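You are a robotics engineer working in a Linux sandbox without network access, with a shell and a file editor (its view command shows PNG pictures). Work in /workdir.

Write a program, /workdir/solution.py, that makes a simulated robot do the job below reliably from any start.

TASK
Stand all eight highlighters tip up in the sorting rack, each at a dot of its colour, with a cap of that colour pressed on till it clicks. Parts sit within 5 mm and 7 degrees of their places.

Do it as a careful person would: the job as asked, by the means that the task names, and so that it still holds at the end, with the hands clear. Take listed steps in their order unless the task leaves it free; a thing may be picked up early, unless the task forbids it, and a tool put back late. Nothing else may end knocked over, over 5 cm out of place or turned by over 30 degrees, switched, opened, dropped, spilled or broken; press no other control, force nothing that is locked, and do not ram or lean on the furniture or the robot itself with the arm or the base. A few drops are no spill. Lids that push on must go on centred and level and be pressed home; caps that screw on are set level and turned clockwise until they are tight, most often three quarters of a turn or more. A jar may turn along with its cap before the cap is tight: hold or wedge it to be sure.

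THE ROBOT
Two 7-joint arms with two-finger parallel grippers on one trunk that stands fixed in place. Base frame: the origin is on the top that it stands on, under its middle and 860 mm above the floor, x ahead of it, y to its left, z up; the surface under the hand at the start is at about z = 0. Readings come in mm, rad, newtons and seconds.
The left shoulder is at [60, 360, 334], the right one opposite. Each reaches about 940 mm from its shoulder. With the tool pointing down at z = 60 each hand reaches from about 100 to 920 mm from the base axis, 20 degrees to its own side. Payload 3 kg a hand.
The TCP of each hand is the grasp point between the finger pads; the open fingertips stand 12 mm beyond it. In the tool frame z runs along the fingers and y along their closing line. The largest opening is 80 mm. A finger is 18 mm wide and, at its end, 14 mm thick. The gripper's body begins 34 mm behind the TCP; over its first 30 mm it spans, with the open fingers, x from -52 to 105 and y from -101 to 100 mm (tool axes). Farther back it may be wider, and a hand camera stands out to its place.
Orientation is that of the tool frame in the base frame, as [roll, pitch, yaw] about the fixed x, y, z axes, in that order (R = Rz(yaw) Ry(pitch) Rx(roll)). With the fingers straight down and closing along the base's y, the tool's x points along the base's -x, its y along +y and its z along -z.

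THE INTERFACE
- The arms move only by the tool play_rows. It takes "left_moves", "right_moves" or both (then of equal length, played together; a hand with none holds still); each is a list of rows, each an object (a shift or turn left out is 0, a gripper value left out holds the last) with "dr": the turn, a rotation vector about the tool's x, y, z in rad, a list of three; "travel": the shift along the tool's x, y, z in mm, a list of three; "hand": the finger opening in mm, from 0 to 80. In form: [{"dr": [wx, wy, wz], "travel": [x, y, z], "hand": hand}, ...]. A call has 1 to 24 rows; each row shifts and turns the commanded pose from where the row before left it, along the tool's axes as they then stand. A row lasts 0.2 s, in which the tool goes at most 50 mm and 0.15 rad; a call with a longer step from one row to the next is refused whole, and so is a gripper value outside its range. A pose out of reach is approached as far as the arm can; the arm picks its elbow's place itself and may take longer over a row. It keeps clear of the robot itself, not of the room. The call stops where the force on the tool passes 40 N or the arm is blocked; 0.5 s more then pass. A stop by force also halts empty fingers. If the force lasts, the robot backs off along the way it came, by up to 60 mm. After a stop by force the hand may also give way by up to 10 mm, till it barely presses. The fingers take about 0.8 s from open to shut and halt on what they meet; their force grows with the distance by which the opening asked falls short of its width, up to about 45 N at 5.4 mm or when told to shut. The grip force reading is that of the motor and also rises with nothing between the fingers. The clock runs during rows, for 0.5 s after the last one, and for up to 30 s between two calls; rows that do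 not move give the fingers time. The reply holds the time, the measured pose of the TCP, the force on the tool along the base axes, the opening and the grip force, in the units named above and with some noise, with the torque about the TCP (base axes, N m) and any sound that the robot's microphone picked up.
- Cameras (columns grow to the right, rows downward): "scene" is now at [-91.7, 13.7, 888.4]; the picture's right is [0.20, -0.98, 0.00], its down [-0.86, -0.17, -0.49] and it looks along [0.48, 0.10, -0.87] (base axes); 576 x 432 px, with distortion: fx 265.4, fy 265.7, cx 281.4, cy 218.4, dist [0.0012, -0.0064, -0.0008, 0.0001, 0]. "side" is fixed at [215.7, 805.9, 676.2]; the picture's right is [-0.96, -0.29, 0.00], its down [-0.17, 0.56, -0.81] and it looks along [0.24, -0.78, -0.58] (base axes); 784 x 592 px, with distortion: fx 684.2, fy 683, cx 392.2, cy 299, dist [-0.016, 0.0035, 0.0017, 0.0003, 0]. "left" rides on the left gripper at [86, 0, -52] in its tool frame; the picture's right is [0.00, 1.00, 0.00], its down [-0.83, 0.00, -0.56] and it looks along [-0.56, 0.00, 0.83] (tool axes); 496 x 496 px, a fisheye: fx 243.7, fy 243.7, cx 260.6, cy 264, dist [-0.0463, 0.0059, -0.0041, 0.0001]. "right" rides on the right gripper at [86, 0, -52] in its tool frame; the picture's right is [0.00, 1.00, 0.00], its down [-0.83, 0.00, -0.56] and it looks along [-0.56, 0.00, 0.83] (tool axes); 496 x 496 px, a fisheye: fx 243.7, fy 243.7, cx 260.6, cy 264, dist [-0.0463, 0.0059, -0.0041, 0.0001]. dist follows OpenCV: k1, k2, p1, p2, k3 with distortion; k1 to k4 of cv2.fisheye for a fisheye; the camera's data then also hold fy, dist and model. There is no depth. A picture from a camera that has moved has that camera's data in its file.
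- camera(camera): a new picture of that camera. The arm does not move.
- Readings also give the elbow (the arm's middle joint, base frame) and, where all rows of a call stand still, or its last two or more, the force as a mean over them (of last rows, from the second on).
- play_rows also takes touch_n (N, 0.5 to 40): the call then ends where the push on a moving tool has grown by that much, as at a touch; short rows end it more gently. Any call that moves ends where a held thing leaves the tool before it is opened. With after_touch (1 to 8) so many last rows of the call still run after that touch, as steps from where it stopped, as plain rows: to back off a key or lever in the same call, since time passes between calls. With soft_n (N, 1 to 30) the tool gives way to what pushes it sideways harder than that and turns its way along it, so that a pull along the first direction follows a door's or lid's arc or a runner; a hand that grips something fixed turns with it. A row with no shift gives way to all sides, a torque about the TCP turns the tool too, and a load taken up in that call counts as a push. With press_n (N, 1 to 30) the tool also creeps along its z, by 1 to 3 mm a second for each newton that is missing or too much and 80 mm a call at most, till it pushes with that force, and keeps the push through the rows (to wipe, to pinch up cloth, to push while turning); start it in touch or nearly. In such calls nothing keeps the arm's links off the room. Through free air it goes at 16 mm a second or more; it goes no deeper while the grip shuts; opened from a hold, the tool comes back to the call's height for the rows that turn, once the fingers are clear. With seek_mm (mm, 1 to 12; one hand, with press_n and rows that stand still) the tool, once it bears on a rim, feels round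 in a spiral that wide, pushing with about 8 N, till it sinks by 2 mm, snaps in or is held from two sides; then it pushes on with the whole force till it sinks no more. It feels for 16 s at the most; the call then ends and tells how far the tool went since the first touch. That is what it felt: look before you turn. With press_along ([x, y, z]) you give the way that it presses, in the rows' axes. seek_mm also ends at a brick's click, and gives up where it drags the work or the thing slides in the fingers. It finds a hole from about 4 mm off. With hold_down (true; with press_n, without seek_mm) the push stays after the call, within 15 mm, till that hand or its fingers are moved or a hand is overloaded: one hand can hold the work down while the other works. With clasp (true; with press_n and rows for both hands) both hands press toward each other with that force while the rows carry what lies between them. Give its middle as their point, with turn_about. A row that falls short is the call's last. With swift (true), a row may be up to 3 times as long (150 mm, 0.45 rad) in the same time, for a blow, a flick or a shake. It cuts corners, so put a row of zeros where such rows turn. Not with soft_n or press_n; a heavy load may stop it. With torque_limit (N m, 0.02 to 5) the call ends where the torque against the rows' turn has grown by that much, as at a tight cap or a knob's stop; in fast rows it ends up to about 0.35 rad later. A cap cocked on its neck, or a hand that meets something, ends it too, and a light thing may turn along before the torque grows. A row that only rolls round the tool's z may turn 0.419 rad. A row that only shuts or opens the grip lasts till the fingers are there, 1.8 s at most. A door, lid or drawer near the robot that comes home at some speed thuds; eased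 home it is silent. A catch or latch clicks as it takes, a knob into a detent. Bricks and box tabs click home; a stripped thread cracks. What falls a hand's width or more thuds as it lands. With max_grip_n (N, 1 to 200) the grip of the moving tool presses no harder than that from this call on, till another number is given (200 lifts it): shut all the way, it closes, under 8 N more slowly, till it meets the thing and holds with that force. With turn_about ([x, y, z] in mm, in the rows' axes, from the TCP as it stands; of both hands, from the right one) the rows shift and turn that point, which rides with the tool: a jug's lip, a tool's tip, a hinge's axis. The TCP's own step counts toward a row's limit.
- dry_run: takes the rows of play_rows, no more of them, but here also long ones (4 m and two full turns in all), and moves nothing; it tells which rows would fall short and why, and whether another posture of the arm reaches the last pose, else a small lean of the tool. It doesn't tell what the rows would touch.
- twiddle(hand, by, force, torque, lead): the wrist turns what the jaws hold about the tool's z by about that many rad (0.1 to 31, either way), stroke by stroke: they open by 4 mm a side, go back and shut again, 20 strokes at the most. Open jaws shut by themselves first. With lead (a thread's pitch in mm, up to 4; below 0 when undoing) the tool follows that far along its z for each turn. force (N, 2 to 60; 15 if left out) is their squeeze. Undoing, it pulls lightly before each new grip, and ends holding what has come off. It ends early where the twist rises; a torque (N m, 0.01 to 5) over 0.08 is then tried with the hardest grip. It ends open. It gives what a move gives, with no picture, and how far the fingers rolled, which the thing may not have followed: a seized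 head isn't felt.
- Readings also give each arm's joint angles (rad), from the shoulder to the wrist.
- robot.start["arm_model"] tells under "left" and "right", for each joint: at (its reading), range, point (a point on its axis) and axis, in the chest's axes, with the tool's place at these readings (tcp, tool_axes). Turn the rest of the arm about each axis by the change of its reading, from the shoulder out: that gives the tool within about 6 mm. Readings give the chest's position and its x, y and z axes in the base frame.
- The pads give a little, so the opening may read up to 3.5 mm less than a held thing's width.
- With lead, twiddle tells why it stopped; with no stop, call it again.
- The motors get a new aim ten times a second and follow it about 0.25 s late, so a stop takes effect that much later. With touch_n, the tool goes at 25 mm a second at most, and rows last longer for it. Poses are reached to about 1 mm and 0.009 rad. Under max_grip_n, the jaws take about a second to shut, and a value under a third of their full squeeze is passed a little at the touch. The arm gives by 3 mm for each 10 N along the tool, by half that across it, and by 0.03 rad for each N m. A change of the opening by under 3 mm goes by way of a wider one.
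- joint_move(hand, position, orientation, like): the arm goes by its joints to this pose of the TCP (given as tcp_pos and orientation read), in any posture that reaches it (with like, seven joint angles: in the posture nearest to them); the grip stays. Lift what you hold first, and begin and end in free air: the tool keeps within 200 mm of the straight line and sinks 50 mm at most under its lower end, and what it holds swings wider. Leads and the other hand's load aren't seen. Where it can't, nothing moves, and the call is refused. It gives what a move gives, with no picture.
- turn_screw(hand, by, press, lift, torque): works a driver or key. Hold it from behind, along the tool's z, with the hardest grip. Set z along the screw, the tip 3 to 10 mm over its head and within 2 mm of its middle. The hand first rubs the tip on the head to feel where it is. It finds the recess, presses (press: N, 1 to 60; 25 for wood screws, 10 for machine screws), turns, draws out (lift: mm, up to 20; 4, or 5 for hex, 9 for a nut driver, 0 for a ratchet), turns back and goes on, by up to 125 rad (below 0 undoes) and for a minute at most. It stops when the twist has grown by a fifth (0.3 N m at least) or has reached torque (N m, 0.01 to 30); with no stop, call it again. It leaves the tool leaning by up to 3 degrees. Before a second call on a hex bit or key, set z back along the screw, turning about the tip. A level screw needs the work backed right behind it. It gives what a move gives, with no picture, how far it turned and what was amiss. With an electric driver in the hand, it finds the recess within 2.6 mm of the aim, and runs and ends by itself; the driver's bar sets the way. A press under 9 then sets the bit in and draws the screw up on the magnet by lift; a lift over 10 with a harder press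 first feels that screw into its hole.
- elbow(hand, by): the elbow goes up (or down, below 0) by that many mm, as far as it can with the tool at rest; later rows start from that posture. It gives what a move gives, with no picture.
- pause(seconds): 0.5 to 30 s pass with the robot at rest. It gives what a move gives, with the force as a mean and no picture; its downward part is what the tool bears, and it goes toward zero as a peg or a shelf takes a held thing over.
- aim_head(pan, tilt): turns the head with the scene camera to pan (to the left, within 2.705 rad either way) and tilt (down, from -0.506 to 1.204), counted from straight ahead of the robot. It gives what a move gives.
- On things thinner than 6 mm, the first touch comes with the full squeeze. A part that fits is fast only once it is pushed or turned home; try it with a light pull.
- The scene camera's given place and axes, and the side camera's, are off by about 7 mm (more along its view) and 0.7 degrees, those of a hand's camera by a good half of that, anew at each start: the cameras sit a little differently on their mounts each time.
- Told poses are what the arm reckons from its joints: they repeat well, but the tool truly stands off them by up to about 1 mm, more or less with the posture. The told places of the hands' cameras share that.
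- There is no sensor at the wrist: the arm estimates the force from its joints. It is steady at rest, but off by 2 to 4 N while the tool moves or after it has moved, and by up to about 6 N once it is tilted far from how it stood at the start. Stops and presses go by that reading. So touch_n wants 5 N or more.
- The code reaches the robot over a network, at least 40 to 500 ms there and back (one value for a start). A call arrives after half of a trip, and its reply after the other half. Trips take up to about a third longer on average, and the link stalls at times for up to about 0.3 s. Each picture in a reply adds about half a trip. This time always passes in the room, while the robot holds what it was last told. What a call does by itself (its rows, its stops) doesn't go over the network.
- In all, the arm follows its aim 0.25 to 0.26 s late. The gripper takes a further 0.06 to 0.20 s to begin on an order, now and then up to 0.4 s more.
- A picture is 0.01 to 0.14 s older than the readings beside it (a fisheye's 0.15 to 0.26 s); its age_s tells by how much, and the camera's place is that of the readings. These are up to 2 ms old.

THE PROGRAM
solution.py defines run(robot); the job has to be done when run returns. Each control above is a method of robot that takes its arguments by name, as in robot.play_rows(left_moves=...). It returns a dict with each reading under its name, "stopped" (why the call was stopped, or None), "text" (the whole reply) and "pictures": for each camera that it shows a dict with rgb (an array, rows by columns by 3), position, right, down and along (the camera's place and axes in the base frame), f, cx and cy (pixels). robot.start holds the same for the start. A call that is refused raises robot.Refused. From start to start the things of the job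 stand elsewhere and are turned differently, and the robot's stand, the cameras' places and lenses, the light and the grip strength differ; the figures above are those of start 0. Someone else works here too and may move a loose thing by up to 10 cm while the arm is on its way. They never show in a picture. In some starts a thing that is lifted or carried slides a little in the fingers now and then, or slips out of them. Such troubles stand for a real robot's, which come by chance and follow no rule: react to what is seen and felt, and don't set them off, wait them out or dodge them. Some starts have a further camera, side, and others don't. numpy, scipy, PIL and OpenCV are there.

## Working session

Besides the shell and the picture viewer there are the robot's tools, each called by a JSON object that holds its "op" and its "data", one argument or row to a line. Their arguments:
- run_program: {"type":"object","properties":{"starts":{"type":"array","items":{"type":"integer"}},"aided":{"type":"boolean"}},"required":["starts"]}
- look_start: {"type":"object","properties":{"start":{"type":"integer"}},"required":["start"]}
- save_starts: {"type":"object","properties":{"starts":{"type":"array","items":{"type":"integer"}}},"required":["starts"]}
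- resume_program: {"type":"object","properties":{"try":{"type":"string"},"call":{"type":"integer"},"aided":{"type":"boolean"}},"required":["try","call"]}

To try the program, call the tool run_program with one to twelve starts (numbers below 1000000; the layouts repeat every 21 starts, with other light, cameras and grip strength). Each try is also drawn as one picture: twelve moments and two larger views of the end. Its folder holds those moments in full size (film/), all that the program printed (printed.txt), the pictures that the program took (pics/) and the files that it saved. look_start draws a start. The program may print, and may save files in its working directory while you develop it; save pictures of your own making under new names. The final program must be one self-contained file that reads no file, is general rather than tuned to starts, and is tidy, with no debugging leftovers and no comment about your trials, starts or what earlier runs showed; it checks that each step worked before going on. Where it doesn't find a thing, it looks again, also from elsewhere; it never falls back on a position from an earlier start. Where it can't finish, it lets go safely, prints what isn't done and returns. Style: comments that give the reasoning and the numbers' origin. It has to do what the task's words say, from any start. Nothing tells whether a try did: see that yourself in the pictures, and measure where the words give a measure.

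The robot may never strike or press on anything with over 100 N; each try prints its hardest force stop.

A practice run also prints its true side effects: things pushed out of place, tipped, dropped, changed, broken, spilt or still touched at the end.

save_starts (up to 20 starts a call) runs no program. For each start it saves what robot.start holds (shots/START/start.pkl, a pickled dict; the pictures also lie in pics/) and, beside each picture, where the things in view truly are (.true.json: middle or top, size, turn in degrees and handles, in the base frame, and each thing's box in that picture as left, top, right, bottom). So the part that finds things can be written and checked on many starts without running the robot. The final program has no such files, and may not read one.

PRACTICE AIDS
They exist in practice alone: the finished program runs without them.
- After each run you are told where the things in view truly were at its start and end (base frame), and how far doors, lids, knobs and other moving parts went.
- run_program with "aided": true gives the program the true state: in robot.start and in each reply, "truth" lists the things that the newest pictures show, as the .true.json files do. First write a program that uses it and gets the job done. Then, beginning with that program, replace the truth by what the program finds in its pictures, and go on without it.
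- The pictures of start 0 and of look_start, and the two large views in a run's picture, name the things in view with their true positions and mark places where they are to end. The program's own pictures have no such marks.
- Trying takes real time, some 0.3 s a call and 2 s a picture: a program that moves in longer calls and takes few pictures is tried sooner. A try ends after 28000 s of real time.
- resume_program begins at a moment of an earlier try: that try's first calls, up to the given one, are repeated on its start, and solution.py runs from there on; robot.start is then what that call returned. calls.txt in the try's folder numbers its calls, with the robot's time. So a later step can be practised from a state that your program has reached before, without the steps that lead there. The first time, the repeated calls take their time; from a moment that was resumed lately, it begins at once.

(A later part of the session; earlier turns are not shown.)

{"op": "run_program", "data": {
  "starts": [14,15,16,18,19,20],
  "aided": true
}}

```text
start 14: the program ran to its end; ended at 1443 s after 818 calls; force stops 1, the hardest at 40 N; side effects: none; picture: runs/020_start14/film.png
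truly, at the start (base frame, mm): highlighter middle [476.0, 97.0, 7.0], turned 178.0 degrees; highlighter middle [309.0, 200.0, 7.0], turned -2.0 degrees; highlighter middle [328.0, 109.0, 7.0], turned -179.0 degrees; highlighter middle [385.0, 329.0, 7.0], turned -174.0 degrees; highlighter middle [538.0, 289.0, 7.0], turned 90.0 degrees; highlighter middle [218.0, 271.0, 7.0], turned -5.0 degrees; highlighter middle [351.0, 50.0, 7.0], turned -81.0 degrees; highlighter middle [486.0, 222.0, 7.0], turned -172.0 degrees; highlighter cap middle [429.0, 179.0, 8.0], turned -179.0 degrees; highlighter cap middle [202.0, 34.0, 8.0], turned 1.0 degrees; highlighter cap middle [293.0, 368.0, 8.0], turned -86.0 degrees; highlighter cap middle [356.0, 235.0, 8.0], turned 9.0 degrees; highlighter cap middle [428.0, 268.0, 8.0], turned -177.0 degrees; highlighter cap middle [486.0, 357.0, 8.0], turned 178.0 degrees; highlighter cap middle [269.0, 311.0, 8.0], turned 12.0 degrees; highlighter cap middle [430.0, 345.0, 8.0], turned -169.0 degrees
truly, at the end (base frame, mm): highlighter middle [481.0, -219.0, 72.0], turned -93.0 degrees; highlighter middle [481.0, -185.0, 72.0], turned -10.0 degrees; highlighter middle [481.0, -151.0, 72.0], turned -92.0 degrees; highlighter middle [480.0, -117.0, 72.0], turned -7.0 degrees; highlighter middle [481.0, -83.0, 72.0], turned -88.0 degrees; highlighter middle [481.0, -49.0, 72.0], turned 8.0 degrees; highlighter middle [481.0, -15.0, 72.0], turned 24.0 degrees; highlighter middle [480.0, 19.0, 72.0], turned -7.0 degrees; highlighter cap middle [387.0, -93.0, 24.0], turned -87.0 degrees; highlighter cap middle [478.0, -185.0, 128.0], turned -92.0 degrees; highlighter cap middle [479.0, 18.0, 128.0], turned -51.0 degrees; highlighter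 cap middle [478.0, -117.0, 128.0], turned -72.0 degrees; highlighter cap middle [478.0, -83.0, 128.0], turned -89.0 degrees; highlighter cap middle [478.0, -49.0, 128.0], turned -92.0 degrees; highlighter cap middle [478.0, -219.0, 128.0], turned -89.0 degrees; highlighter cap middle [478.0, -151.0, 128.0], turned -92.0 degrees
cap r [203, 33] h26 l0.17 g34
[214 381s] search ['purple']
[235 416s] red pen r [328, 109] h85 l0.17 g24
[255 456s] search ['purple']
[276 491s] red cap l [427, 345] h26 l0.3 g34
[296 535s] *** MOVED record green pen [217.9, 270.2] [189.7, 242.2]
[296 535s] *** MOVED record green pen [384.4, 328.8] [400.5, 331.2]
[296 535s] search ['purple']
[317 566s] green pen l [401, 331] h64 l-0.3 g24
Hole 4: the green pen does not lie as it was seen before
[321 574s] recover
[326 583s] search ['purple']
[347 612s] green pen r [385, 330] h85 l0.08 g24
[368 656s] search ['purple']
[389 691s] green cap r [358, 235] h26 l0.17 g34
   held d[0.1, -0.1, 0.0] a0.5 sh0.55 gap19.6 err[-0.6, 2.3, -0.7]
[409 729s] search ['purple']
[430 764s] yellow pen l [539, 288] h85 l0.17 g24
[451 806s] search ['purple']
[472 836s] yellow cap l [427, 268] h26 l0.17 g34
  REFUSED 483 joint_move it found no way there; nothing moved
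[493 878s] search ['purple']
[514 910s] green pen r [218, 271] h103 l0.3 g24
   held d[-4.8, -0.3, -9.0] a5.4 sh0.70 gap12.4 err[-3.8, 0.7, -0.3]
[526 932s] lay down green pen
[533 944s] search ['purple']
[554 980s] green pen r [362, 226] h85 l0.17 g24
[573 1015s] search ['purple']
[594 1051s] green cap l [484, 357] h26 l0.17 g34
[614 1093s] search ['purple']
[636 1125s] purple pen r [350, 50] h85 l0.17 g24
[647 1145s] *** DROP lift purple pen [327.9, 46.2, 144.8]
  heard 648 thud
    odd: [('cap', [387.0, -93.0, 24.0], 0)]
Hole 7: (injected) the thing left the hand
[649 1149s] recover
[657 1160s] inspect [6] [0]
[657 1160s] search ['purple']
[678 1194s] purple pen r [366, 52] h85 l0.17 g24
[698 1234s] search ['purple']
Hole 7: no purple cap was found
[719 1269s] recover
[719 1269s] search ['purple']
[740 1304s] red pen l [486, 222] h85 l0.17 g24
[756 1335s] *** DROP entry 1.0 red pen [479.9, 27.8, 145.4]
    odd: [('cap', [387.0, -93.0, 24.0], 0)]
Hole 8: (injected) the thing left the hand
[758 1339s] recover
[770 1356s] inspect [7] [1]
[770 1356s] search ['purple']
  stopped 781 joint_move stopped (left hand): the force on the tool passed its limit at 40 N (the readings are from after the stop); the commanded pose is now the measured one
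On the way to a viewpoint: stopped (left hand): the force on the tool passed its limit at 40 N (the readings are from after the stop); the commanded pose is now the measured one
[790 1387s] red cap r [294, 366] h18 l0.08 g34
[816 1437s] inspect [0, 1, 2, 3, 4, 5, 6, 7] [2, 2, 2, 2, 2, 2, 1, 2]
Not done: hole 7 (purple) has no cap.

start 15: the program ran to its end; ended at 863 s after 476 calls; force stops 0; side effects: none; picture: runs/020_start15/film.png
truly, at the start (base frame, mm): highlighter middle [492.0, 64.0, 7.0], turned -168.0 degrees; highlighter middle [311.0, 150.0, 7.0], turned 0.0 degrees; highlighter middle [253.0, 51.0, 7.0], turned 175.0 degrees; highlighter middle [386.0, 241.0, 7.0], turned 179.0 degrees; highlighter middle [545.0, 229.0, 7.0], turned 87.0 degrees; highlighter middle [229.0, 218.0, 7.0], turned -7.0 degrees; highlighter middle [322.0, -83.0, 7.0], turned -89.0 degrees; highlighter middle [474.0, 175.0, 7.0], turned -176.0 degrees; highlighter cap middle [426.0, 132.0, 8.0], turned -165.0 degrees; highlighter cap middle [210.0, -20.0, 8.0], turned 3.0 degrees; highlighter cap middle [247.0, 313.0, 8.0], turned -92.0 degrees; highlighter cap middle [345.0, 152.0, 8.0], turned 2.0 degrees; highlighter cap middle [435.0, 214.0, 8.0], turned -180.0 degrees; highlighter cap middle [499.0, 297.0, 8.0], turned 176.0 degrees; highlighter cap middle [276.0, 187.0, 8.0], turned 4.0 degrees; highlighter cap middle [427.0, 303.0, 8.0], turned -173.0 degrees
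truly, at the end (base frame, mm): highlighter middle [481.0, -270.0, 72.0], turned -90.0 degrees; highlighter middle [480.0, -132.0, 72.0], turned -6.0 degrees; highlighter middle [480.0, -32.0, 72.0], turned -52.0 degrees; highlighter middle [481.0, -99.0, 72.0], turned -5.0 degrees; highlighter middle [481.0, -235.0, 72.0], turned -89.0 degrees; highlighter middle [481.0, -167.0, 72.0], turned -4.0 degrees; highlighter middle [481.0, -65.0, 72.0], turned -8.0 degrees; highlighter middle [480.0, -202.0, 72.0], turned -4.0 degrees; highlighter cap middle [478.0, -270.0, 128.0], turned -92.0 degrees; highlighter cap middle [478.0, -235.0, 128.0], turned -92.0 degrees; highlighter cap middle [482.0, -32.0, 128.0], turned 92.0 degrees; highlighter cap middle [479.0, -101.0, 128.0], turned -36.0 degrees; highlighter cap middle [480.0, -135.0, 128.0], turned -1.0 degrees; highlighter cap middle [478.0, -167.0, 128.0], turned -92.0 degrees; highlighter cap middle [479.0, -66.0, 128.0], turned -72.0 degrees; highlighter cap middle [477.0, -202.0, 128.0], turned -92.0 degrees
9.9, -150.4] 89.6
[41 69s] cal True left [86.9, 2.4, -58.0] [-0.5, 0.4, -0.1] rack [480.3, -149.9] 89.9
[41 69s] search ['green', 'purple', 'red', 'yellow']
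[55 94s] surveyed 16 parts
faults {6: 'lift', 9: 'carry', 1: 'move', 15: 'carry'}
[55 94s] purple pen r [492, 64] h85 l0.17 g24
[75 128s] *** MOVED record purple cap [278.2, 185.8] [302.4, 102.8]
[75 128s] *** MOVED record purple cap [424.8, 131.9] [430.4, 98.6]
[75 128s] purple cap l [430, 99] h26 l0.17 g34
[95 168s] search ['purple']
[101 177s] yellow pen l [546, 230] h85 l0.17 g24
   foot [0.6, -1.2, 41.2] F [-2.7, 1.7, -1.3]  stopped in row 12 (left hand): the force on the tool changed
   foot [1.1, -2.5, 41.4] F [-4.1, -0.2, -0.7]  stopped in row 8 (left hand): the force on the tool changed 
[124 220s] yellow cap l [213, -20] h26 l0.17 g34
  REFUSED 136 joint_move it found no way there; nothing moved
[146 266s] red pen l [474, 175] h85 l0.17 g24
[166 302s] red cap l [424, 302] h26 l0.3 g29
[185 340s] green pen r [229, 217] h85 l0.17 g24
[196 361s] *** DROP lift green pen [227.5, 195.7, 144.7]
  heard 197 thud
    odd: []
Hole 4: (injected) the thing left the hand
[198 365s] recover
[203 372s] green pen r [232, 220] h85 l0.17 g24
[223 407s] green cap l [498, 297] h26 l0.17 g34
[243 448s] yellow pen r [311, 149] h85 l0.17 g19
[265 488s] yellow cap l [432, 214] h26 l0.17 g34
[278 514s] *** DROP carry yellow cap [526.6, 30.0, 165.9]
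  heard 279 thud
    odd: [('cap', [662.0, -51.0, 10.0], 87)]
Hole 5: (injected) the thing left the hand
[280 517s] recover
[288 529s] inspect [4] [1]
[288 529s] yellow cap l [665, -52] h26 l0.17 g34
[307 563s] green pen r [386, 241] h85 l0.17 g24
[328 604s] green cap r [348, 151] h26 l0.17 g34
[349 640s] purple pen l [321, -83] h85 l0.17 g24
[370 678s] purple cap r [279, 186] h26 l0.17 g34
[392 718s] red pen r [253, 51] h85 l0.08 g24
Hole 8: the red pen cannot be brought to the hole as it sits in the fingers
[402 734s] recover
Hole 8: the red pen cannot be brought to the hole as it sits in the fingers
[403 736s] recover
[403 736s] lay down red pen
[413 750s] red pen r [384, 153] h85 l0.17 g24
[432 782s] red cap r [247, 311] h24 l0.3 g34 B
[443 799s] lay down red cap
[444 802s] *** DROP carry red cap [309.7, 240.7, 108.1]
  heard 445 thud
    odd: []
Hole 8: (injected) the thing left the hand
[446 806s] recover
[451 812s] red cap r [323, 141] h26 l0.17 g34
[474 856s] inspect [0, 1, 2, 3, 4, 5, 6, 7] [2, 2, 2, 2, 2, 2, 2, 2]
All eight highlighters stand capped in the rack.

start 16: the program ran to its end; ended at 975 s after 458 calls; force stops 0; side effects: none; picture: runs/020_start16/film.png
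truly, at the start (base frame, mm): highlighter middle [461.0, 18.0, 7.0], turned 178.0 degrees; highlighter middle [309.0, 138.0, 7.0], turned 0.0 degrees; highlighter middle [313.0, 46.0, 7.0], turned -176.0 degrees; highlighter middle [367.0, 258.0, 7.0], turned -156.0 degrees; highlighter middle [538.0, 236.0, 7.0], turned 90.0 degrees; highlighter middle [233.0, 173.0, 7.0], turned 2.0 degrees; highlighter middle [319.0, -33.0, 7.0], turned -89.0 degrees; highlighter middle [471.0, 176.0, 7.0], turned 174.0 degrees; highlighter cap middle [415.0, 100.0, 8.0], turned -179.0 degrees; highlighter cap middle [209.0, -32.0, 8.0], turned 3.0 degrees; highlighter cap middle [266.0, 304.0, 8.0], turned -83.0 degrees; highlighter cap middle [368.0, 160.0, 8.0], turned 27.0 degrees; highlighter cap middle [428.0, 216.0, 8.0], turned -177.0 degrees; highlighter cap middle [487.0, 293.0, 8.0], turned -175.0 degrees; highlighter cap middle [275.0, 238.0, 8.0], turned 4.0 degrees; highlighter cap middle [444.0, 309.0, 8.0], turned 177.0 degrees
truly, at the end (base frame, mm): highlighter middle [481.0, -269.0, 72.0], turned -90.0 degrees; highlighter middle [481.0, -235.0, 72.0], turned -5.0 degrees; highlighter middle [481.0, -31.0, 72.0], turned -51.0 degrees; highlighter middle [480.0, -99.0, 72.0], turned 157.0 degrees; highlighter middle [480.0, -132.0, 72.0], turned -90.0 degrees; highlighter middle [480.0, -168.0, 72.0], turned 1.0 degrees; highlighter middle [481.0, -65.0, 72.0], turned -10.0 degrees; highlighter middle [480.0, -202.0, 72.0], turned -4.0 degrees; highlighter cap middle [478.0, -269.0, 128.0], turned -91.0 degrees; highlighter cap middle [478.0, -235.0, 128.0], turned -92.0 degrees; highlighter cap middle [480.0, -33.0, 128.0], turned -7.0 degrees; highlighter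 cap middle [478.0, -168.0, 128.0], turned -90.0 degrees; highlighter cap middle [478.0, -132.0, 128.0], turned -92.0 degrees; highlighter cap middle [478.0, -99.0, 128.0], turned -93.0 degrees; highlighter cap middle [479.0, -66.0, 128.0], turned -72.0 degrees; highlighter cap middle [478.0, -202.0, 128.0], turned -90.0 degrees
[7 13s] rack found
[22 44s] cal True right [90.3, -2.5, -53.4] [-0.3, -0.2, -0.0] rack [480.0, -150.0] -90.2
[38 76s] cal True left [82.7, 0.2, -53.0] [-0.1, 0.3, 0.2] rack [480.0, -149.0] -89.9
[38 76s] search ['green', 'purple', 'red', 'yellow']
[47 92s] surveyed 16 parts
faults {6: 'move', 10: 'wait', 4: 'rack', 2: 'rack'}
[47 92s] purple pen r [460, 19] h85 l0.3 g19
[69 138s] purple cap r [413, 101] h26 l0.17 g34
[90 185s] yellow pen r [310, 138] h85 l0.17 g24
[100 205s] *** RACK record [-82.9, -24.6, 0.0]
Hole 2: the rack is not where it was
[104 212s] recover
[118 240s] yellow cap l [211, -32] h26 l0.17 g34
  REFUSED 130 joint_move it found no way there; nothing moved
[140 292s] red pen l [471, 177] h85 l0.17 g24
[150 311s] *** RACK record [94.5, 18.5, 0.0]
Hole 3: the rack is not where it was
[154 320s] recover
[170 352s] inspect [2] [1]
[170 352s] red cap l [442, 310] h26 l0.17 g29
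[191 399s] *** MOVED record green pen [232.8, 173.7] [298.7, 165.4]
[191 399s] *** MOVED record green pen [366.2, 257.9] [308.7, 192.8]
[191 399s] green pen r [309, 193] h85 l0.17 g24
Hole 4: the green pen does not lie as it was seen before
[196 413s] recover
[201 423s] green pen r [233, 173] h85 l0.17 g24
[221 464s] green cap r [370, 160] h26 l0.17 g34
[242 508s] yellow pen l [538, 237] h85 l0.17 g24
[263 553s] yellow cap l [425, 217] h26 l0.17 g29
  REFUSED 274 joint_move it found no way there; nothing moved
[284 597s] green pen r [367, 259] h85 l0.17 g24
[297 628s] *** DROP wait green pen [364.8, 132.8, 173.0]
  heard 298 thud
    odd: []
Hole 6: (injected) the thing left the hand
[299 632s] recover
[304 640s] green pen r [359, 81] h85 l0.17 g24
[324 681s] green cap r [486, 287] h26 l0.17 g34
Hole 6: the green cap does not lie as it was seen before
[329 691s] recover
[333 700s] green cap l [486, 293] h26 l0.17 g34
[354 749s] purple pen l [319, -31] h85 l0.17 g24
[374 791s] purple cap r [277, 238] h26 l0.17 g34
[395 839s] red pen r [313, 48] h85 l0.17 g24
[415 881s] red cap r [266, 302] h24 l0.0 g34 B
[426 902s] lay down red cap
[433 916s] red cap r [369, 165] h26 l0.17 g34
[456 967s] inspect [0, 1, 2, 3, 4, 5, 6, 7] [2, 2, 2, 2, 2, 2, 2, 2]
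All eight highlighters stand capped in the rack.

start 18: the program ran to its end; ended at 880 s after 536 calls; force stops 0; side effects: none; picture: runs/020_start18/film.png
truly, at the start (base frame, mm): highlighter middle [483.0, 27.0, 7.0], turned 179.0 degrees; highlighter middle [307.0, 157.0, 7.0], turned 1.0 degrees; highlighter middle [337.0, 25.0, 7.0], turned 177.0 degrees; highlighter middle [386.0, 207.0, 7.0], turned -180.0 degrees; highlighter middle [534.0, 248.0, 7.0], turned 89.0 degrees; highlighter middle [218.0, 188.0, 7.0], turned -4.0 degrees; highlighter middle [308.0, -31.0, 7.0], turned -88.0 degrees; highlighter middle [482.0, 167.0, 7.0], turned -180.0 degrees; highlighter cap middle [435.0, 108.0, 8.0], turned -178.0 degrees; highlighter cap middle [210.0, -15.0, 8.0], turned 4.0 degrees; highlighter cap middle [320.0, 286.0, 8.0], turned -90.0 degrees; highlighter cap middle [347.0, 117.0, 8.0], turned 3.0 degrees; highlighter cap middle [423.0, 230.0, 8.0], turned -178.0 degrees; highlighter cap middle [484.0, 280.0, 8.0], turned 179.0 degrees; highlighter cap middle [258.0, 239.0, 8.0], turned 5.0 degrees; highlighter cap middle [442.0, 297.0, 8.0], turned -177.0 degrees
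truly, at the end (base frame, mm): highlighter middle [482.0, -65.0, 72.0], turned -119.0 degrees; highlighter middle [483.0, -132.0, 72.0], turned -167.0 degrees; highlighter middle [481.0, -31.0, 72.0], turned 161.0 degrees; highlighter middle [483.0, -99.0, 72.0], turned -6.0 degrees; highlighter middle [486.0, -235.0, 72.0], turned -87.0 degrees; highlighter middle [485.0, -166.0, 72.0], turned -6.0 degrees; highlighter middle [487.0, -268.0, 72.0], turned -2.0 degrees; highlighter middle [486.0, -200.0, 72.0], turned -11.0 degrees; highlighter cap middle [484.0, -66.0, 128.0], turned 58.0 degrees; highlighter cap middle [481.0, -134.0, 128.0], turned -48.0 degrees; highlighter cap middle [479.0, -32.0, 128.0], turned -71.0 degrees; highlighter cap middle [483.0, -167.0, 128.0], turned -71.0 degrees; highlighter cap middle [487.0, -237.0, 128.0], turned 46.0 degrees; highlighter cap middle [481.0, -99.0, 128.0], turned -90.0 degrees; highlighter cap middle [484.0, -268.0, 128.0], turned -90.0 degrees; highlighter cap middle [483.0, -200.0, 128.0], turned -91.0 degrees
eft the hand
[131 207s] recover
[135 211s] yellow pen l [534, 249] h85 l0.17 g24
[156 248s] yellow cap l [212, -15] h18 l0.17 g34
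Hole 2: there is no room for the fingers beside the yellow cap
[161 258s] recover
[165 266s] yellow cap l [420, 230] h26 l0.08 g29
[176 286s] *** DROP carry yellow cap [395.3, 23.6, 231.7]
  heard 177 thud
    odd: []
Hole 2: (injected) the thing left the hand
[178 288s] recover
[182 294s] yellow cap l [422, -202] h12 l0.3 g47 k0.5 B
[193 310s] lay down yellow cap
[200 321s] yellow cap l [339, 22] h26 l0.17 g34
   rack [6.6, 0.0] 4
[219 358s] red pen l [482, 168] h85 l0.17 g24
   foot [0.3, -0.5, 41.8] F [-1.8, 0.1, -1.7]  stopped in row 11 (left hand): the force on the tool changed
   foot [-0.2, -0.8, 42.3] F [-1.8, 0.4, 0.9]  stopped in row 7 (left hand): the force on the tool changed 
   foot [-0.7, -0.4, 42.1] F [-1.3, -1.9, -1.5]  stopped in row 8 (left hand): the force on the tool changed 
[245 400s] red cap l [440, 297] h18 l0.17 g34
[264 435s] green pen r [218, 187] h85 l0.17 g24
[281 464s] *** DROP entry 1.0 green pen [484.9, -156.9, 146.7]
    odd: []
Hole 4: (injected) the thing left the hand
[283 467s] recover
[294 481s] inspect [3] [1]
[294 481s] green cap r [351, 123] h26 l0.17 g34
Hole 4: the green cap does not lie as it was seen before
[298 489s] recover
[302 494s] green cap r [351, 127] h26 l0.17 g34
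Hole 4: the green cap does not lie as it was seen before
[305 500s] recover
[309 507s] green cap r [350, 123] h26 l0.17 g34
[328 538s] yellow pen r [221, -11] h20 l-0.3 g24
[338 550s] lay down yellow pen
[345 561s] yellow pen r [481, 167] h85 l0.17 g24
[364 589s] yellow cap l [206, -16] h26 l0.17 g34
  REFUSED 376 joint_move it found no way there; nothing moved
[386 629s] purple pen l [482, 27] h103 l-0.3 g24 B
   held d[-1.9, -1.3, 11.7] a7.4 sh0.95 gap8.3 err[1.7, 0.4, 1.1]
[396 644s] lay down purple pen
[403 655s] green pen r [385, 207] h85 l0.17 g24
[425 695s] green cap l [482, 280] h26 l0.17 g34
[446 733s] purple pen l [485, 169] h85 l0.17 g24
[467 767s] purple cap l [259, -161] h26 l0.08 g34
[487 799s] red pen r [336, 92] h85 l0.17 g24
   foot [0.1, 1.1, 41.9] F [-0.5, -3.7, -0.9]  stopped in row 11 (right hand): the force on the tool change
   foot [2.5, -1.5, 43.6] F [-1.0, -3.0, 0.0]  stopped in row 7 (right hand): the force on the tool changed
[511 838s] red cap r [319, 284] h26 l0.08 g34
[535 876s] inspect [0, 1, 2, 3, 4, 5, 6, 7] [2, 2, 2, 2, 2, 2, 2, 2]
All eight highlighters stand capped in the rack.

start 19: the program ran to its end; ended at 823 s after 442 calls; force stops 0; side effects: none; picture: runs/020_start19/film.png
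truly, at the start (base frame, mm): highlighter middle [472.0, 116.0, 7.0], turned 179.0 degrees; highlighter middle [311.0, 200.0, 7.0], turned 0.0 degrees; highlighter middle [320.0, 86.0, 7.0], turned 175.0 degrees; highlighter middle [372.0, 315.0, 7.0], turned -169.0 degrees; highlighter middle [545.0, 299.0, 7.0], turned 94.0 degrees; highlighter middle [227.0, 238.0, 7.0], turned 0.0 degrees; highlighter middle [307.0, 14.0, 7.0], turned -90.0 degrees; highlighter middle [486.0, 225.0, 7.0], turned -180.0 degrees; highlighter cap middle [423.0, 197.0, 8.0], turned -178.0 degrees; highlighter cap middle [210.0, 30.0, 8.0], turned 3.0 degrees; highlighter cap middle [313.0, 348.0, 8.0], turned -92.0 degrees; highlighter cap middle [351.0, 219.0, 8.0], turned 14.0 degrees; highlighter cap middle [437.0, 271.0, 8.0], turned -173.0 degrees; highlighter cap middle [486.0, 349.0, 8.0], turned -177.0 degrees; highlighter cap middle [266.0, 285.0, 8.0], turned 3.0 degrees; highlighter cap middle [447.0, 355.0, 8.0], turned -177.0 degrees
truly, at the end (base frame, mm): highlighter middle [481.0, -219.0, 72.0], turned -90.0 degrees; highlighter middle [481.0, -185.0, 72.0], turned -11.0 degrees; highlighter middle [480.0, -152.0, 72.0], turned -89.0 degrees; highlighter middle [481.0, -49.0, 72.0], turned 11.0 degrees; highlighter middle [480.0, -82.0, 72.0], turned -89.0 degrees; highlighter middle [481.0, -117.0, 72.0], turned -13.0 degrees; highlighter middle [480.0, -15.0, 72.0], turned -11.0 degrees; highlighter middle [481.0, 19.0, 72.0], turned -6.0 degrees; highlighter cap middle [482.0, -16.0, 128.0], turned 61.0 degrees; highlighter cap middle [478.0, -185.0, 128.0], turned -92.0 degrees; highlighter cap middle [478.0, -152.0, 128.0], turned -92.0 degrees; highlighter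 cap middle [479.0, -119.0, 128.0], turned -37.0 degrees; highlighter cap middle [478.0, -83.0, 128.0], turned -90.0 degrees; highlighter cap middle [478.0, -49.0, 128.0], turned -93.0 degrees; highlighter cap middle [479.0, -219.0, 128.0], turned -92.0 degrees; highlighter cap middle [478.0, 18.0, 128.0], turned -74.0 degrees
.0] rack [480.1, -100.3] 89.9
[39 68s] cal True left [87.8, -1.9, -53.4] [-0.2, -0.3, -0.1] rack [480.0, -99.7] 90.1
[39 68s] search ['green', 'purple', 'red', 'yellow']
[48 80s] surveyed 16 parts
faults {11: 'move', 13: 'carry', 7: 'lift', 2: 'move'}
[48 80s] purple pen l [471, 116] h85 l0.08 g24
[68 117s] purple cap r [266, 285] h26 l0.17 g34
[90 161s] *** MOVED record yellow pen [310.0, 199.5] [293.1, 151.5]
[90 161s] *** MOVED record yellow pen [544.8, 299.5] [638.3, 272.8]
[90 161s] yellow pen r [293, 151] h85 l0.17 g24
Hole 2: the yellow pen does not lie as it was seen before
[94 168s] recover
[99 176s] yellow pen r [311, 199] h85 l0.17 g24
[119 211s] yellow cap r [212, 30] h18 l0.17 g34
[140 250s] red pen r [320, 86] h85 l0.17 g24
   foot [0.2, -0.6, 40.4] F [-2.3, 3.2, 1.5]  stopped in row 11 (right hand): the force on the tool change
   foot [-0.4, -1.7, 41.4] F [-4.6, 3.9, 2.4]  stopped in row 7 (right hand): the force on the tool changed
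[164 294s] red cap r [313, 346] h26 l0.08 g34
[184 332s] green pen r [227, 237] h85 l0.17 g24
[204 369s] green cap r [354, 220] h26 l0.17 g34
[215 388s] *** DROP lift green cap [354.0, 216.9, 145.1]
  heard 216 thud
    odd: []
Hole 4: (injected) the thing left the hand
[217 392s] recover
[222 400s] green cap r [271, 219] h26 l0.17 g34
[241 436s] yellow pen l [546, 299] h85 l0.17 g24
[262 475s] yellow cap l [435, 270] h26 l0.17 g34
[282 515s] green pen r [372, 316] h85 l0.17 g24
[304 559s] *** MOVED record green cap [483.8, 349.6] [547.2, 426.0]
[304 559s] green cap l [547, 426] h18 l0.08 g34
Hole 6: the green cap does not lie as it was seen before
[310 570s] recover
[314 576s] green cap l [483, 349] h26 l0.17 g29
   held d[0.2, 0.2, 0.1] a0.1 sh0.53 gap19.5 err[-1.4, 2.2, -0.6]
[333 613s] purple pen l [307, 14] h85 l0.08 g24
[353 649s] purple cap l [421, 197] h26 l0.17 g34
[365 673s] *** DROP carry purple cap [489.7, 137.8, 152.7]
  heard 366 thud
    odd: []
Hole 7: (injected) the thing left the hand
[367 676s] recover
[375 688s] inspect [6] [1]
[375 688s] purple cap l [430, 135] h26 l0.17 g34
[394 724s] red pen l [486, 226] h85 l0.3 g24
   foot [0.8, -0.1, 42.2] F [1.1, 1.1, -0.5]  stopped in row 10 (left hand): the force on the tool changed
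   foot [0.1, -1.8, 43.5] F [-0.8, 0.4, -1.2]  stopped in row 6 (left hand): the force on the tool changed 
[418 771s] red cap l [444, 354] h26 l0.17 g34
[441 818s] inspect [0, 1, 2, 3, 4, 5, 6, 7] [2, 2, 2, 2, 2, 2, 2, 2]
All eight highlighters stand capped in the rack.

start 20: the program ran to its end; ended at 815 s after 497 calls; force stops 0; side effects: none; picture: runs/020_start20/film.png
truly, at the start (base frame, mm): highlighter middle [461.0, 101.0, 7.0], turned 158.0 degrees; highlighter middle [316.0, 201.0, 7.0], turned 2.0 degrees; highlighter middle [205.0, 93.0, 7.0], turned 167.0 degrees; highlighter middle [382.0, 225.0, 7.0], turned -170.0 degrees; highlighter middle [548.0, 301.0, 7.0], turned 95.0 degrees; highlighter middle [231.0, 220.0, 7.0], turned 0.0 degrees; highlighter middle [332.0, 37.0, 7.0], turned -90.0 degrees; highlighter middle [489.0, 222.0, 7.0], turned -179.0 degrees; highlighter cap middle [445.0, 194.0, 8.0], turned 161.0 degrees; highlighter cap middle [220.0, 28.0, 8.0], turned 5.0 degrees; highlighter cap middle [233.0, 353.0, 8.0], turned -100.0 degrees; highlighter cap middle [358.0, 130.0, 8.0], turned 13.0 degrees; highlighter cap middle [440.0, 271.0, 8.0], turned -172.0 degrees; highlighter cap middle [490.0, 330.0, 8.0], turned -177.0 degrees; highlighter cap middle [292.0, 308.0, 8.0], turned 3.0 degrees; highlighter cap middle [448.0, 352.0, 8.0], turned -176.0 degrees
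truly, at the end (base frame, mm): highlighter middle [481.0, -220.0, 72.0], turned -101.0 degrees; highlighter middle [480.0, -185.0, 72.0], turned -4.0 degrees; highlighter middle [481.0, 19.0, 72.0], turned -49.0 degrees; highlighter middle [481.0, -49.0, 72.0], turned 16.0 degrees; highlighter middle [479.0, -82.0, 72.0], turned -95.0 degrees; highlighter middle [481.0, -117.0, 72.0], turned -8.0 degrees; highlighter middle [481.0, -15.0, 72.0], turned 30.0 degrees; highlighter middle [481.0, -151.0, 72.0], turned -6.0 degrees; highlighter cap middle [482.0, -221.0, 128.0], turned 47.0 degrees; highlighter cap middle [478.0, -185.0, 128.0], turned -71.0 degrees; highlighter cap middle [480.0, 17.0, 128.0], turned -8.0 degrees; highlighter cap middle [479.0, -118.0, 128.0], turned -72.0 degrees; highlighter cap middle [481.0, -84.0, 128.0], turned 43.0 degrees; highlighter cap middle [478.0, -49.0, 128.0], turned -90.0 degrees; highlighter cap middle [479.0, -16.0, 128.0], turned -52.0 degrees; highlighter cap middle [479.0, -151.0, 128.0], turned -92.0 degrees
rack [479.8, -99.8] -90.1
[39 59s] search ['green', 'purple', 'red', 'yellow']
[48 70s] surveyed 16 parts
faults {0: 'wait', 8: 'lift', 9: 'carry', 1: 'entry'}
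[48 70s] purple pen l [460, 101] h85 l0.17 g24
[59 89s] *** DROP wait purple pen [448.2, 55.7, 211.8]
  heard 60 thud
    odd: []
Hole 1: (injected) the thing left the hand
[61 92s] recover
[65 96s] purple pen l [374, -2] h85 l0.17 g24
[85 128s] purple cap l [444, 195] h26 l0.17 g34
[99 154s] *** DROP entry 0.8 purple cap [460.8, -185.4, 181.8]
  heard 100 thud
    odd: []
Hole 1: (injected) the thing left the hand
[101 157s] recover
[112 177s] inspect [0] [1]
[112 177s] purple cap r [615, -187] h26 l0.08 g34
Hole 1: the purple cap does not lie as it was seen before
[117 186s] recover
[125 198s] inspect [0] [1]
[125 198s] purple cap r [621, -187] h26 l0.17 g34
[144 229s] yellow pen r [316, 201] h85 l0.17 g24
[164 261s] yellow cap r [222, 29] h26 l0.17 g34
[185 295s] red pen l [489, 222] h85 l0.17 g24
[207 333s] red cap l [446, 353] h26 l0.3 g29
[226 368s] green pen r [231, 221] h85 l0.17 g24
   foot [0.4, 0.1, 39.9] F [-2.6, 5.3, 0.6]  stopped in row 10 (right hand): the force on the tool change
   foot [-0.2, -2.5, 42.0] F [-2.6, 4.0, -0.3]  stopped in row 8 (right hand): the force on the tool changed
[252 409s] green cap r [361, 131] h26 l0.17 g34
   held d[-0.8, -0.2, -0.2] a0.8 sh0.56 gap19.5 err[-2.3, 2.1, -0.6]
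[273 443s] yellow pen l [549, 301] h85 l0.17 g24
[284 459s] *** DROP lift yellow pen [546.1, 323.5, 145.1]
  heard 285 thud
    odd: []
Hole 5: (injected) the thing left the hand
[286 463s] recover
[291 468s] yellow pen l [548, 290] h85 l0.17 g24
[311 500s] yellow cap l [438, 271] h26 l0.17 g34
[323 519s] *** DROP carry yellow cap [460.2, 202.7, 134.5]
  heard 324 thud
    odd: []
Hole 5: (injected) the thing left the hand
[325 522s] recover
[331 531s] yellow cap l [603, 182] h26 l0.17 g34
[352 570s] green pen r [382, 226] h85 l0.17 g24
[374 608s] green cap l [488, 330] h26 l0.17 g34
   held d[0.6, 0.2, 0.1] a0.6 sh0.51 gap19.5 err[-1.4, 2.7, -0.3]
[394 644s] purple pen r [332, 37] h85 l0.17 g24
[414 678s] purple cap r [295, 307] h26 l0.17 g34
[435 710s] red pen r [205, 93] h85 l0.08 g24
[455 742s] red cap r [231, 352] h12 l0.3 g34 B
   held d[2.0, 0.7, 0.2] a3.5 sh0.86 gap18.9 err[0.6, 2.4, -0.1]
[466 757s] lay down red cap
[473 768s] red cap r [393, 183] h26 l0.17 g34
[496 811s] inspect [0, 1, 2, 3, 4, 5, 6, 7] [2, 2, 2, 2, 2, 2, 2, 2]
All eight highlighters stand capped in the rack.
```

```bash
cd /workdir && ls && wc -l src/*.py && cat build.sh && cat src/a_base.py src/b_view.py
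```

```text
build.sh
dev
pics
runs
shots
solution.py
src
src_v1
src_v2
start0
view
  111 src/a_base.py
   96 src/b_view.py
  223 src/c_parts.py
  121 src/d_rack.py
  194 src/e_arm.py
  226 src/f_plan.py
  627 src/g_job.py
 1598 total
#!/bin/bash
# usage: build.sh            -> final ; build.sh debug [LAST] [RESUME tuple]
cd /workdir; cat src/*.py > solution.py
if [ "$1" = debug ]; then cat dev/z_debug.py >> solution.py; echo "LAST = ${2:-8}" >> solution.py; echo "RESUME = ${3:-None}" >> solution.py; fi
python -c "import ast;ast.parse(open('/workdir/solution.py').read())" && wc -l solution.py
"""Stand eight highlighters tip up in the sorting rack and click a cap onto each.

A part is gripped across its body from above, its top toward the hand's camera. A quarter turn of the
hand then stands it upright, with the camera looking down along it at the rack. The hand comes in along
the row of holes, so the rack is filled from its far end, pen and cap in turn: what already stands is
then always beyond the fingertips.

Lengths are in mm, angles in rad, and places in the base frame unless a comment says otherwise.
"""
from dataclasses import dataclass, replace
from functools import partial
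from itertools import combinations, islice, product
from typing import NamedTuple

import cv2
import numpy as np
from scipy.optimize import least_squares
from scipy.spatial.transform import Rotation

UP = np.array([0.0, 0.0, 1.0])
COLOURS = ("red", "yellow", "green", "purple")

# The rack, as measured with the hand's camera and by touch: a block with one row of holes and a
# coloured dot on either side of each hole. Its half size takes in the foot that stands out around it.
HOLES = 8
PITCH = 34.0
DOT_OFFSET = 20.5
DOT_RADIUS = 7.5
RACK_TOP = 44.0
HOLE_FLOOR = 8.0
CAP_SEAT = 104.0  # the level of a cap's mouth once it has clicked onto a standing pen
RACK_HALF = np.array([143.0, 36.0])

# The hand's camera in the tool's frame, from the robot's description; columns: right, down, along.
CAMERA_PLACE = np.array([86.0, 0.0, -52.0])
CAMERA_AXES = np.array([[0.0, -0.8275, -0.5615], [1.0, 0.0, 0.0], [0.0, -0.5615, 0.8275]])
FIELD = 1.06  # the fisheye's circle ends a little beyond this angle from its axis


# ---------------------------------------------------------------------------------------------- geometry

def unit(v):
    v = np.asarray(v, float)
    return v / np.linalg.norm(v, axis=-1, keepdims=True)


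def heading(angle):
    return np.array([np.cos(angle), np.sin(angle), 0.0])


def spin(vector):
    return Rotation.from_rotvec(vector).as_matrix()


def frame(z, x):
    """The axes whose z is given and whose x is as near to the given one as it can be."""
    z = unit(z)
    x = unit(x - z * (np.asarray(x) @ z))
    return np.stack([x, np.cross(z, x), z], axis=1)


def apply(R, v):
    """Matrices times vectors, for stacks of either."""
    return np.einsum("...ij,...j->...i", R, v)


def angle_about(axis, a, b):
    return np.arctan2(np.cross(a, b) @ axis, (a * b).sum(-1) - (a @ axis) * (b @ axis))


def segment_distance(points, a, b):
    along = np.clip((points - a) @ (b - a) / ((b - a) @ (b - a)), 0, 1)
    return np.linalg.norm(points - a - along[..., None] * (b - a), axis=-1)


def half_widths(points):
    """Of a flat patch of points, the narrow and the wide one; for a disc both are its radius."""
    return 2 * np.sqrt(np.abs(np.linalg.eigvalsh(np.cov(points[:, :2].T))))


def through_box(eye, points, corner, opposite):
    """Whether the lines of sight from the eye to the points pass through an axis-aligned box."""
    sight = points - eye + 1e-9
    a, b = (np.asarray(corner) - eye) / sight, (np.asarray(opposite) - eye) / sight
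    return np.maximum(np.minimum(a, b).max(-1), 0) < np.minimum(np.maximum(a, b).min(-1), 1)


@dataclass(frozen=True, eq=False)
class Pose:
    p: np.ndarray
    R: np.ndarray

    def out(self, points):
        """From this frame to the one that it is given in."""
        return np.asarray(points, float) @ self.R.T + self.p

    def into(self, points):
        return (np.asarray(points, float) - self.p) @ self.R

    def shifted(self, by):
        return Pose(self.p + by, self.R)

    def inverse(self):
        return Pose(-self.R.T @ self.p, self.R.T)

    def __matmul__(self, other):
        return Pose(self.out(other.p), self.R @ other.R)

    def distance(self, other):
        """In mm; a turn counts by how far it moves the hand's corners, 100 mm out."""
        return np.linalg.norm(self.p - other.p) + 100 * Rotation.from_matrix(self.R.T @ other.R).magnitude()


# ------------------------------------------------------------------------------------------------ vision

class View:
    """A picture from a hand's fisheye camera, with the parts' colours picked out."""

    def __init__(self, picture, tool, mount, gap):
        self.tool, self.camera, self.gap = tool, tool @ mount, gap
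        self.focal = np.array([picture["f"], picture.get("fy", picture["f"])])
        self.centre = np.array([picture["cx"], picture["cy"]])
        self.dist = picture["dist"]
        self.rgb = cv2.GaussianBlur(np.asarray(picture["rgb"], np.float32), (0, 0), 0.6)
        red, green, blue = np.moveaxis(self.rgb, 2, 0)
        self.light = red + green + blue

        # Wood, white, grey and black, in light or shadow, all lie in one plane of colour space. The
        # distance from that plane (the tint) is positive for red and purple, negative for yellow and
        # green, and a highlight does not change it. The plane is fitted anew for each colour cast.
        pixels = self.rgb[::6, ::6].reshape(-1, 3)
        pixels = pixels[(pixels.sum(1) > 120) & (pixels.max(1) < 245)]
        weights = np.array([0.55, 0.45])
        for tolerance in (0.06, 0.03, 0.02):
            plain = pixels[np.abs(pixels[:, ::2] @ weights - pixels[:, 1]) < tolerance * pixels[:, 1]]
            if len(plain) > 200:
                weights = np.linalg.lstsq(plain[:, ::2], plain[:, 1], rcond=None)[0]
        self.tint = (weights[0] * red + weights[1] * blue - green).astype(np.float32)

        # The limits lie at about 0.4 of each colour's own share of tint, clear of the rack's brown (0.04).
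        share = self.tint / (self.light + 40)
        greens = (share < -0.10) & (green > 1.25 * red)
        green_fringe = cv2.dilate(greens.astype(np.uint8), np.ones((5, 5), np.uint8)) > 0
        masks = {"red": (share > 0.095) & (red > 1.25 * blue),
                 "yellow": (share < -0.045) & (green > 1.25 * blue) & ~green_fringe,
                 "green": greens,
                 "purple": (share > 0.055) & (blue > red)}
        self.masks = {colour: mask.astype(np.float32) for colour, mask in masks.items()}

    def pixels(self, points):
        x, y, z = np.moveaxis(self.camera.into(points), -1, 0)
        r = np.hypot(x, y) + 1e-9
        angle = np.arctan2(r, z)
        scale = angle * np.polyval(np.r_[self.dist[::-1], 1], np.minimum(angle, 1.3) ** 2) / r
        return np.stack([x * scale, y * scale], -1) * self.focal + self.centre

    def on_level(self, pixels, z):
        """Where the rays through the pixels meet the level z; far off for those that miss it."""
        flat = (pixels - self.centre) / self.focal
        r = np.linalg.norm(flat, axis=-1, keepdims=True) + 1e-9
        angle = r
        for _ in range(5):
            angle = r / np.polyval(np.r_[self.dist[::-1], 1], np.minimum(angle, 1.3) ** 2)
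        rays = np.concatenate([flat / r * np.sin(angle), np.cos(angle)], -1) @ self.camera.R.T
        return self.camera.p + rays * (z - self.camera.p[2]) / np.minimum(rays[..., 2:], -1e-3)

    def sample(self, image, pixels):
        return cv2.remap(image, pixels.astype(np.float32), None, cv2.INTER_LINEAR)

    def tint_of(self, colour, pixels, strict=True):
        """How much of the colour there is at the pixels: the tint, if strict without the other colour of its sign."""
        sign, other = {"red": (1, "purple"), "purple": (1, "red"),
                       "yellow": (-1, "green"), "green": (-1, "yellow")}[colour]
        tint = np.maximum(sign * self.sample(self.tint, pixels), 0)
        return tint * (1 - self.sample(self.masks[other], pixels)) if strict else tint

    def share_of(self, colour, points):
        """At what share of the points the picture has the colour."""
        return float(self.sample(self.masks[colour], self.pixels(points)[None]).mean())

    def shows(self, points):
        """Which of the points lie in the lens's circle and are not behind the fingers or the hand."""
        seen = unit(self.camera.into(points))[..., 2] > np.cos(FIELD)
        seen &= ((self.pixels(points) > 3) & (self.pixels(points) < np.array(self.tint.shape[::-1]) - 4)).all(-1)
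        eye, points = self.tool.into(self.camera.p), self.tool.into(points)
        boxes = [((-30, -104, -90), (24, 104, -32))]
        for side in (1, -1):
            boxes += [((-10, side * (self.gap / 2 + 0.5), -11), (10, side * (self.gap / 2 + 16), 13)),
                      ((-12, side * (self.gap / 2 + 3), -34), (12, side * (self.gap / 2 + 29), -7))]
        for corner, opposite in boxes:
            seen &= ~through_box(eye, points, corner, opposite)
        return seen

    def mm_per_pixel(self, point):
        """On a level surface at the point; a slanting view makes it coarser."""
        distance, height = np.linalg.norm(self.camera.p - point), max(self.camera.p[2] - point[2], 1)
        return float(distance / self.focal[0] * np.sqrt(distance / height))

    def blobs(self, colour, least):
        """The pixels of each patch of a colour; the closing joins what a black ring or lettering parts."""
        mask = cv2.morphologyEx(self.masks[colour].astype(np.uint8), cv2.MORPH_CLOSE, np.ones((3, 3), np.uint8))
        count, labels, stats, _ = cv2.connectedComponentsWithStats(mask)
        for i in range(1, count):
            left, top, width, height, area = stats[i]
            if area >= least:
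                rows, columns = np.nonzero(labels[top:top + height, left:left + width] == i)
                yield np.stack([columns + left, rows + top], 1).astype(float)
```

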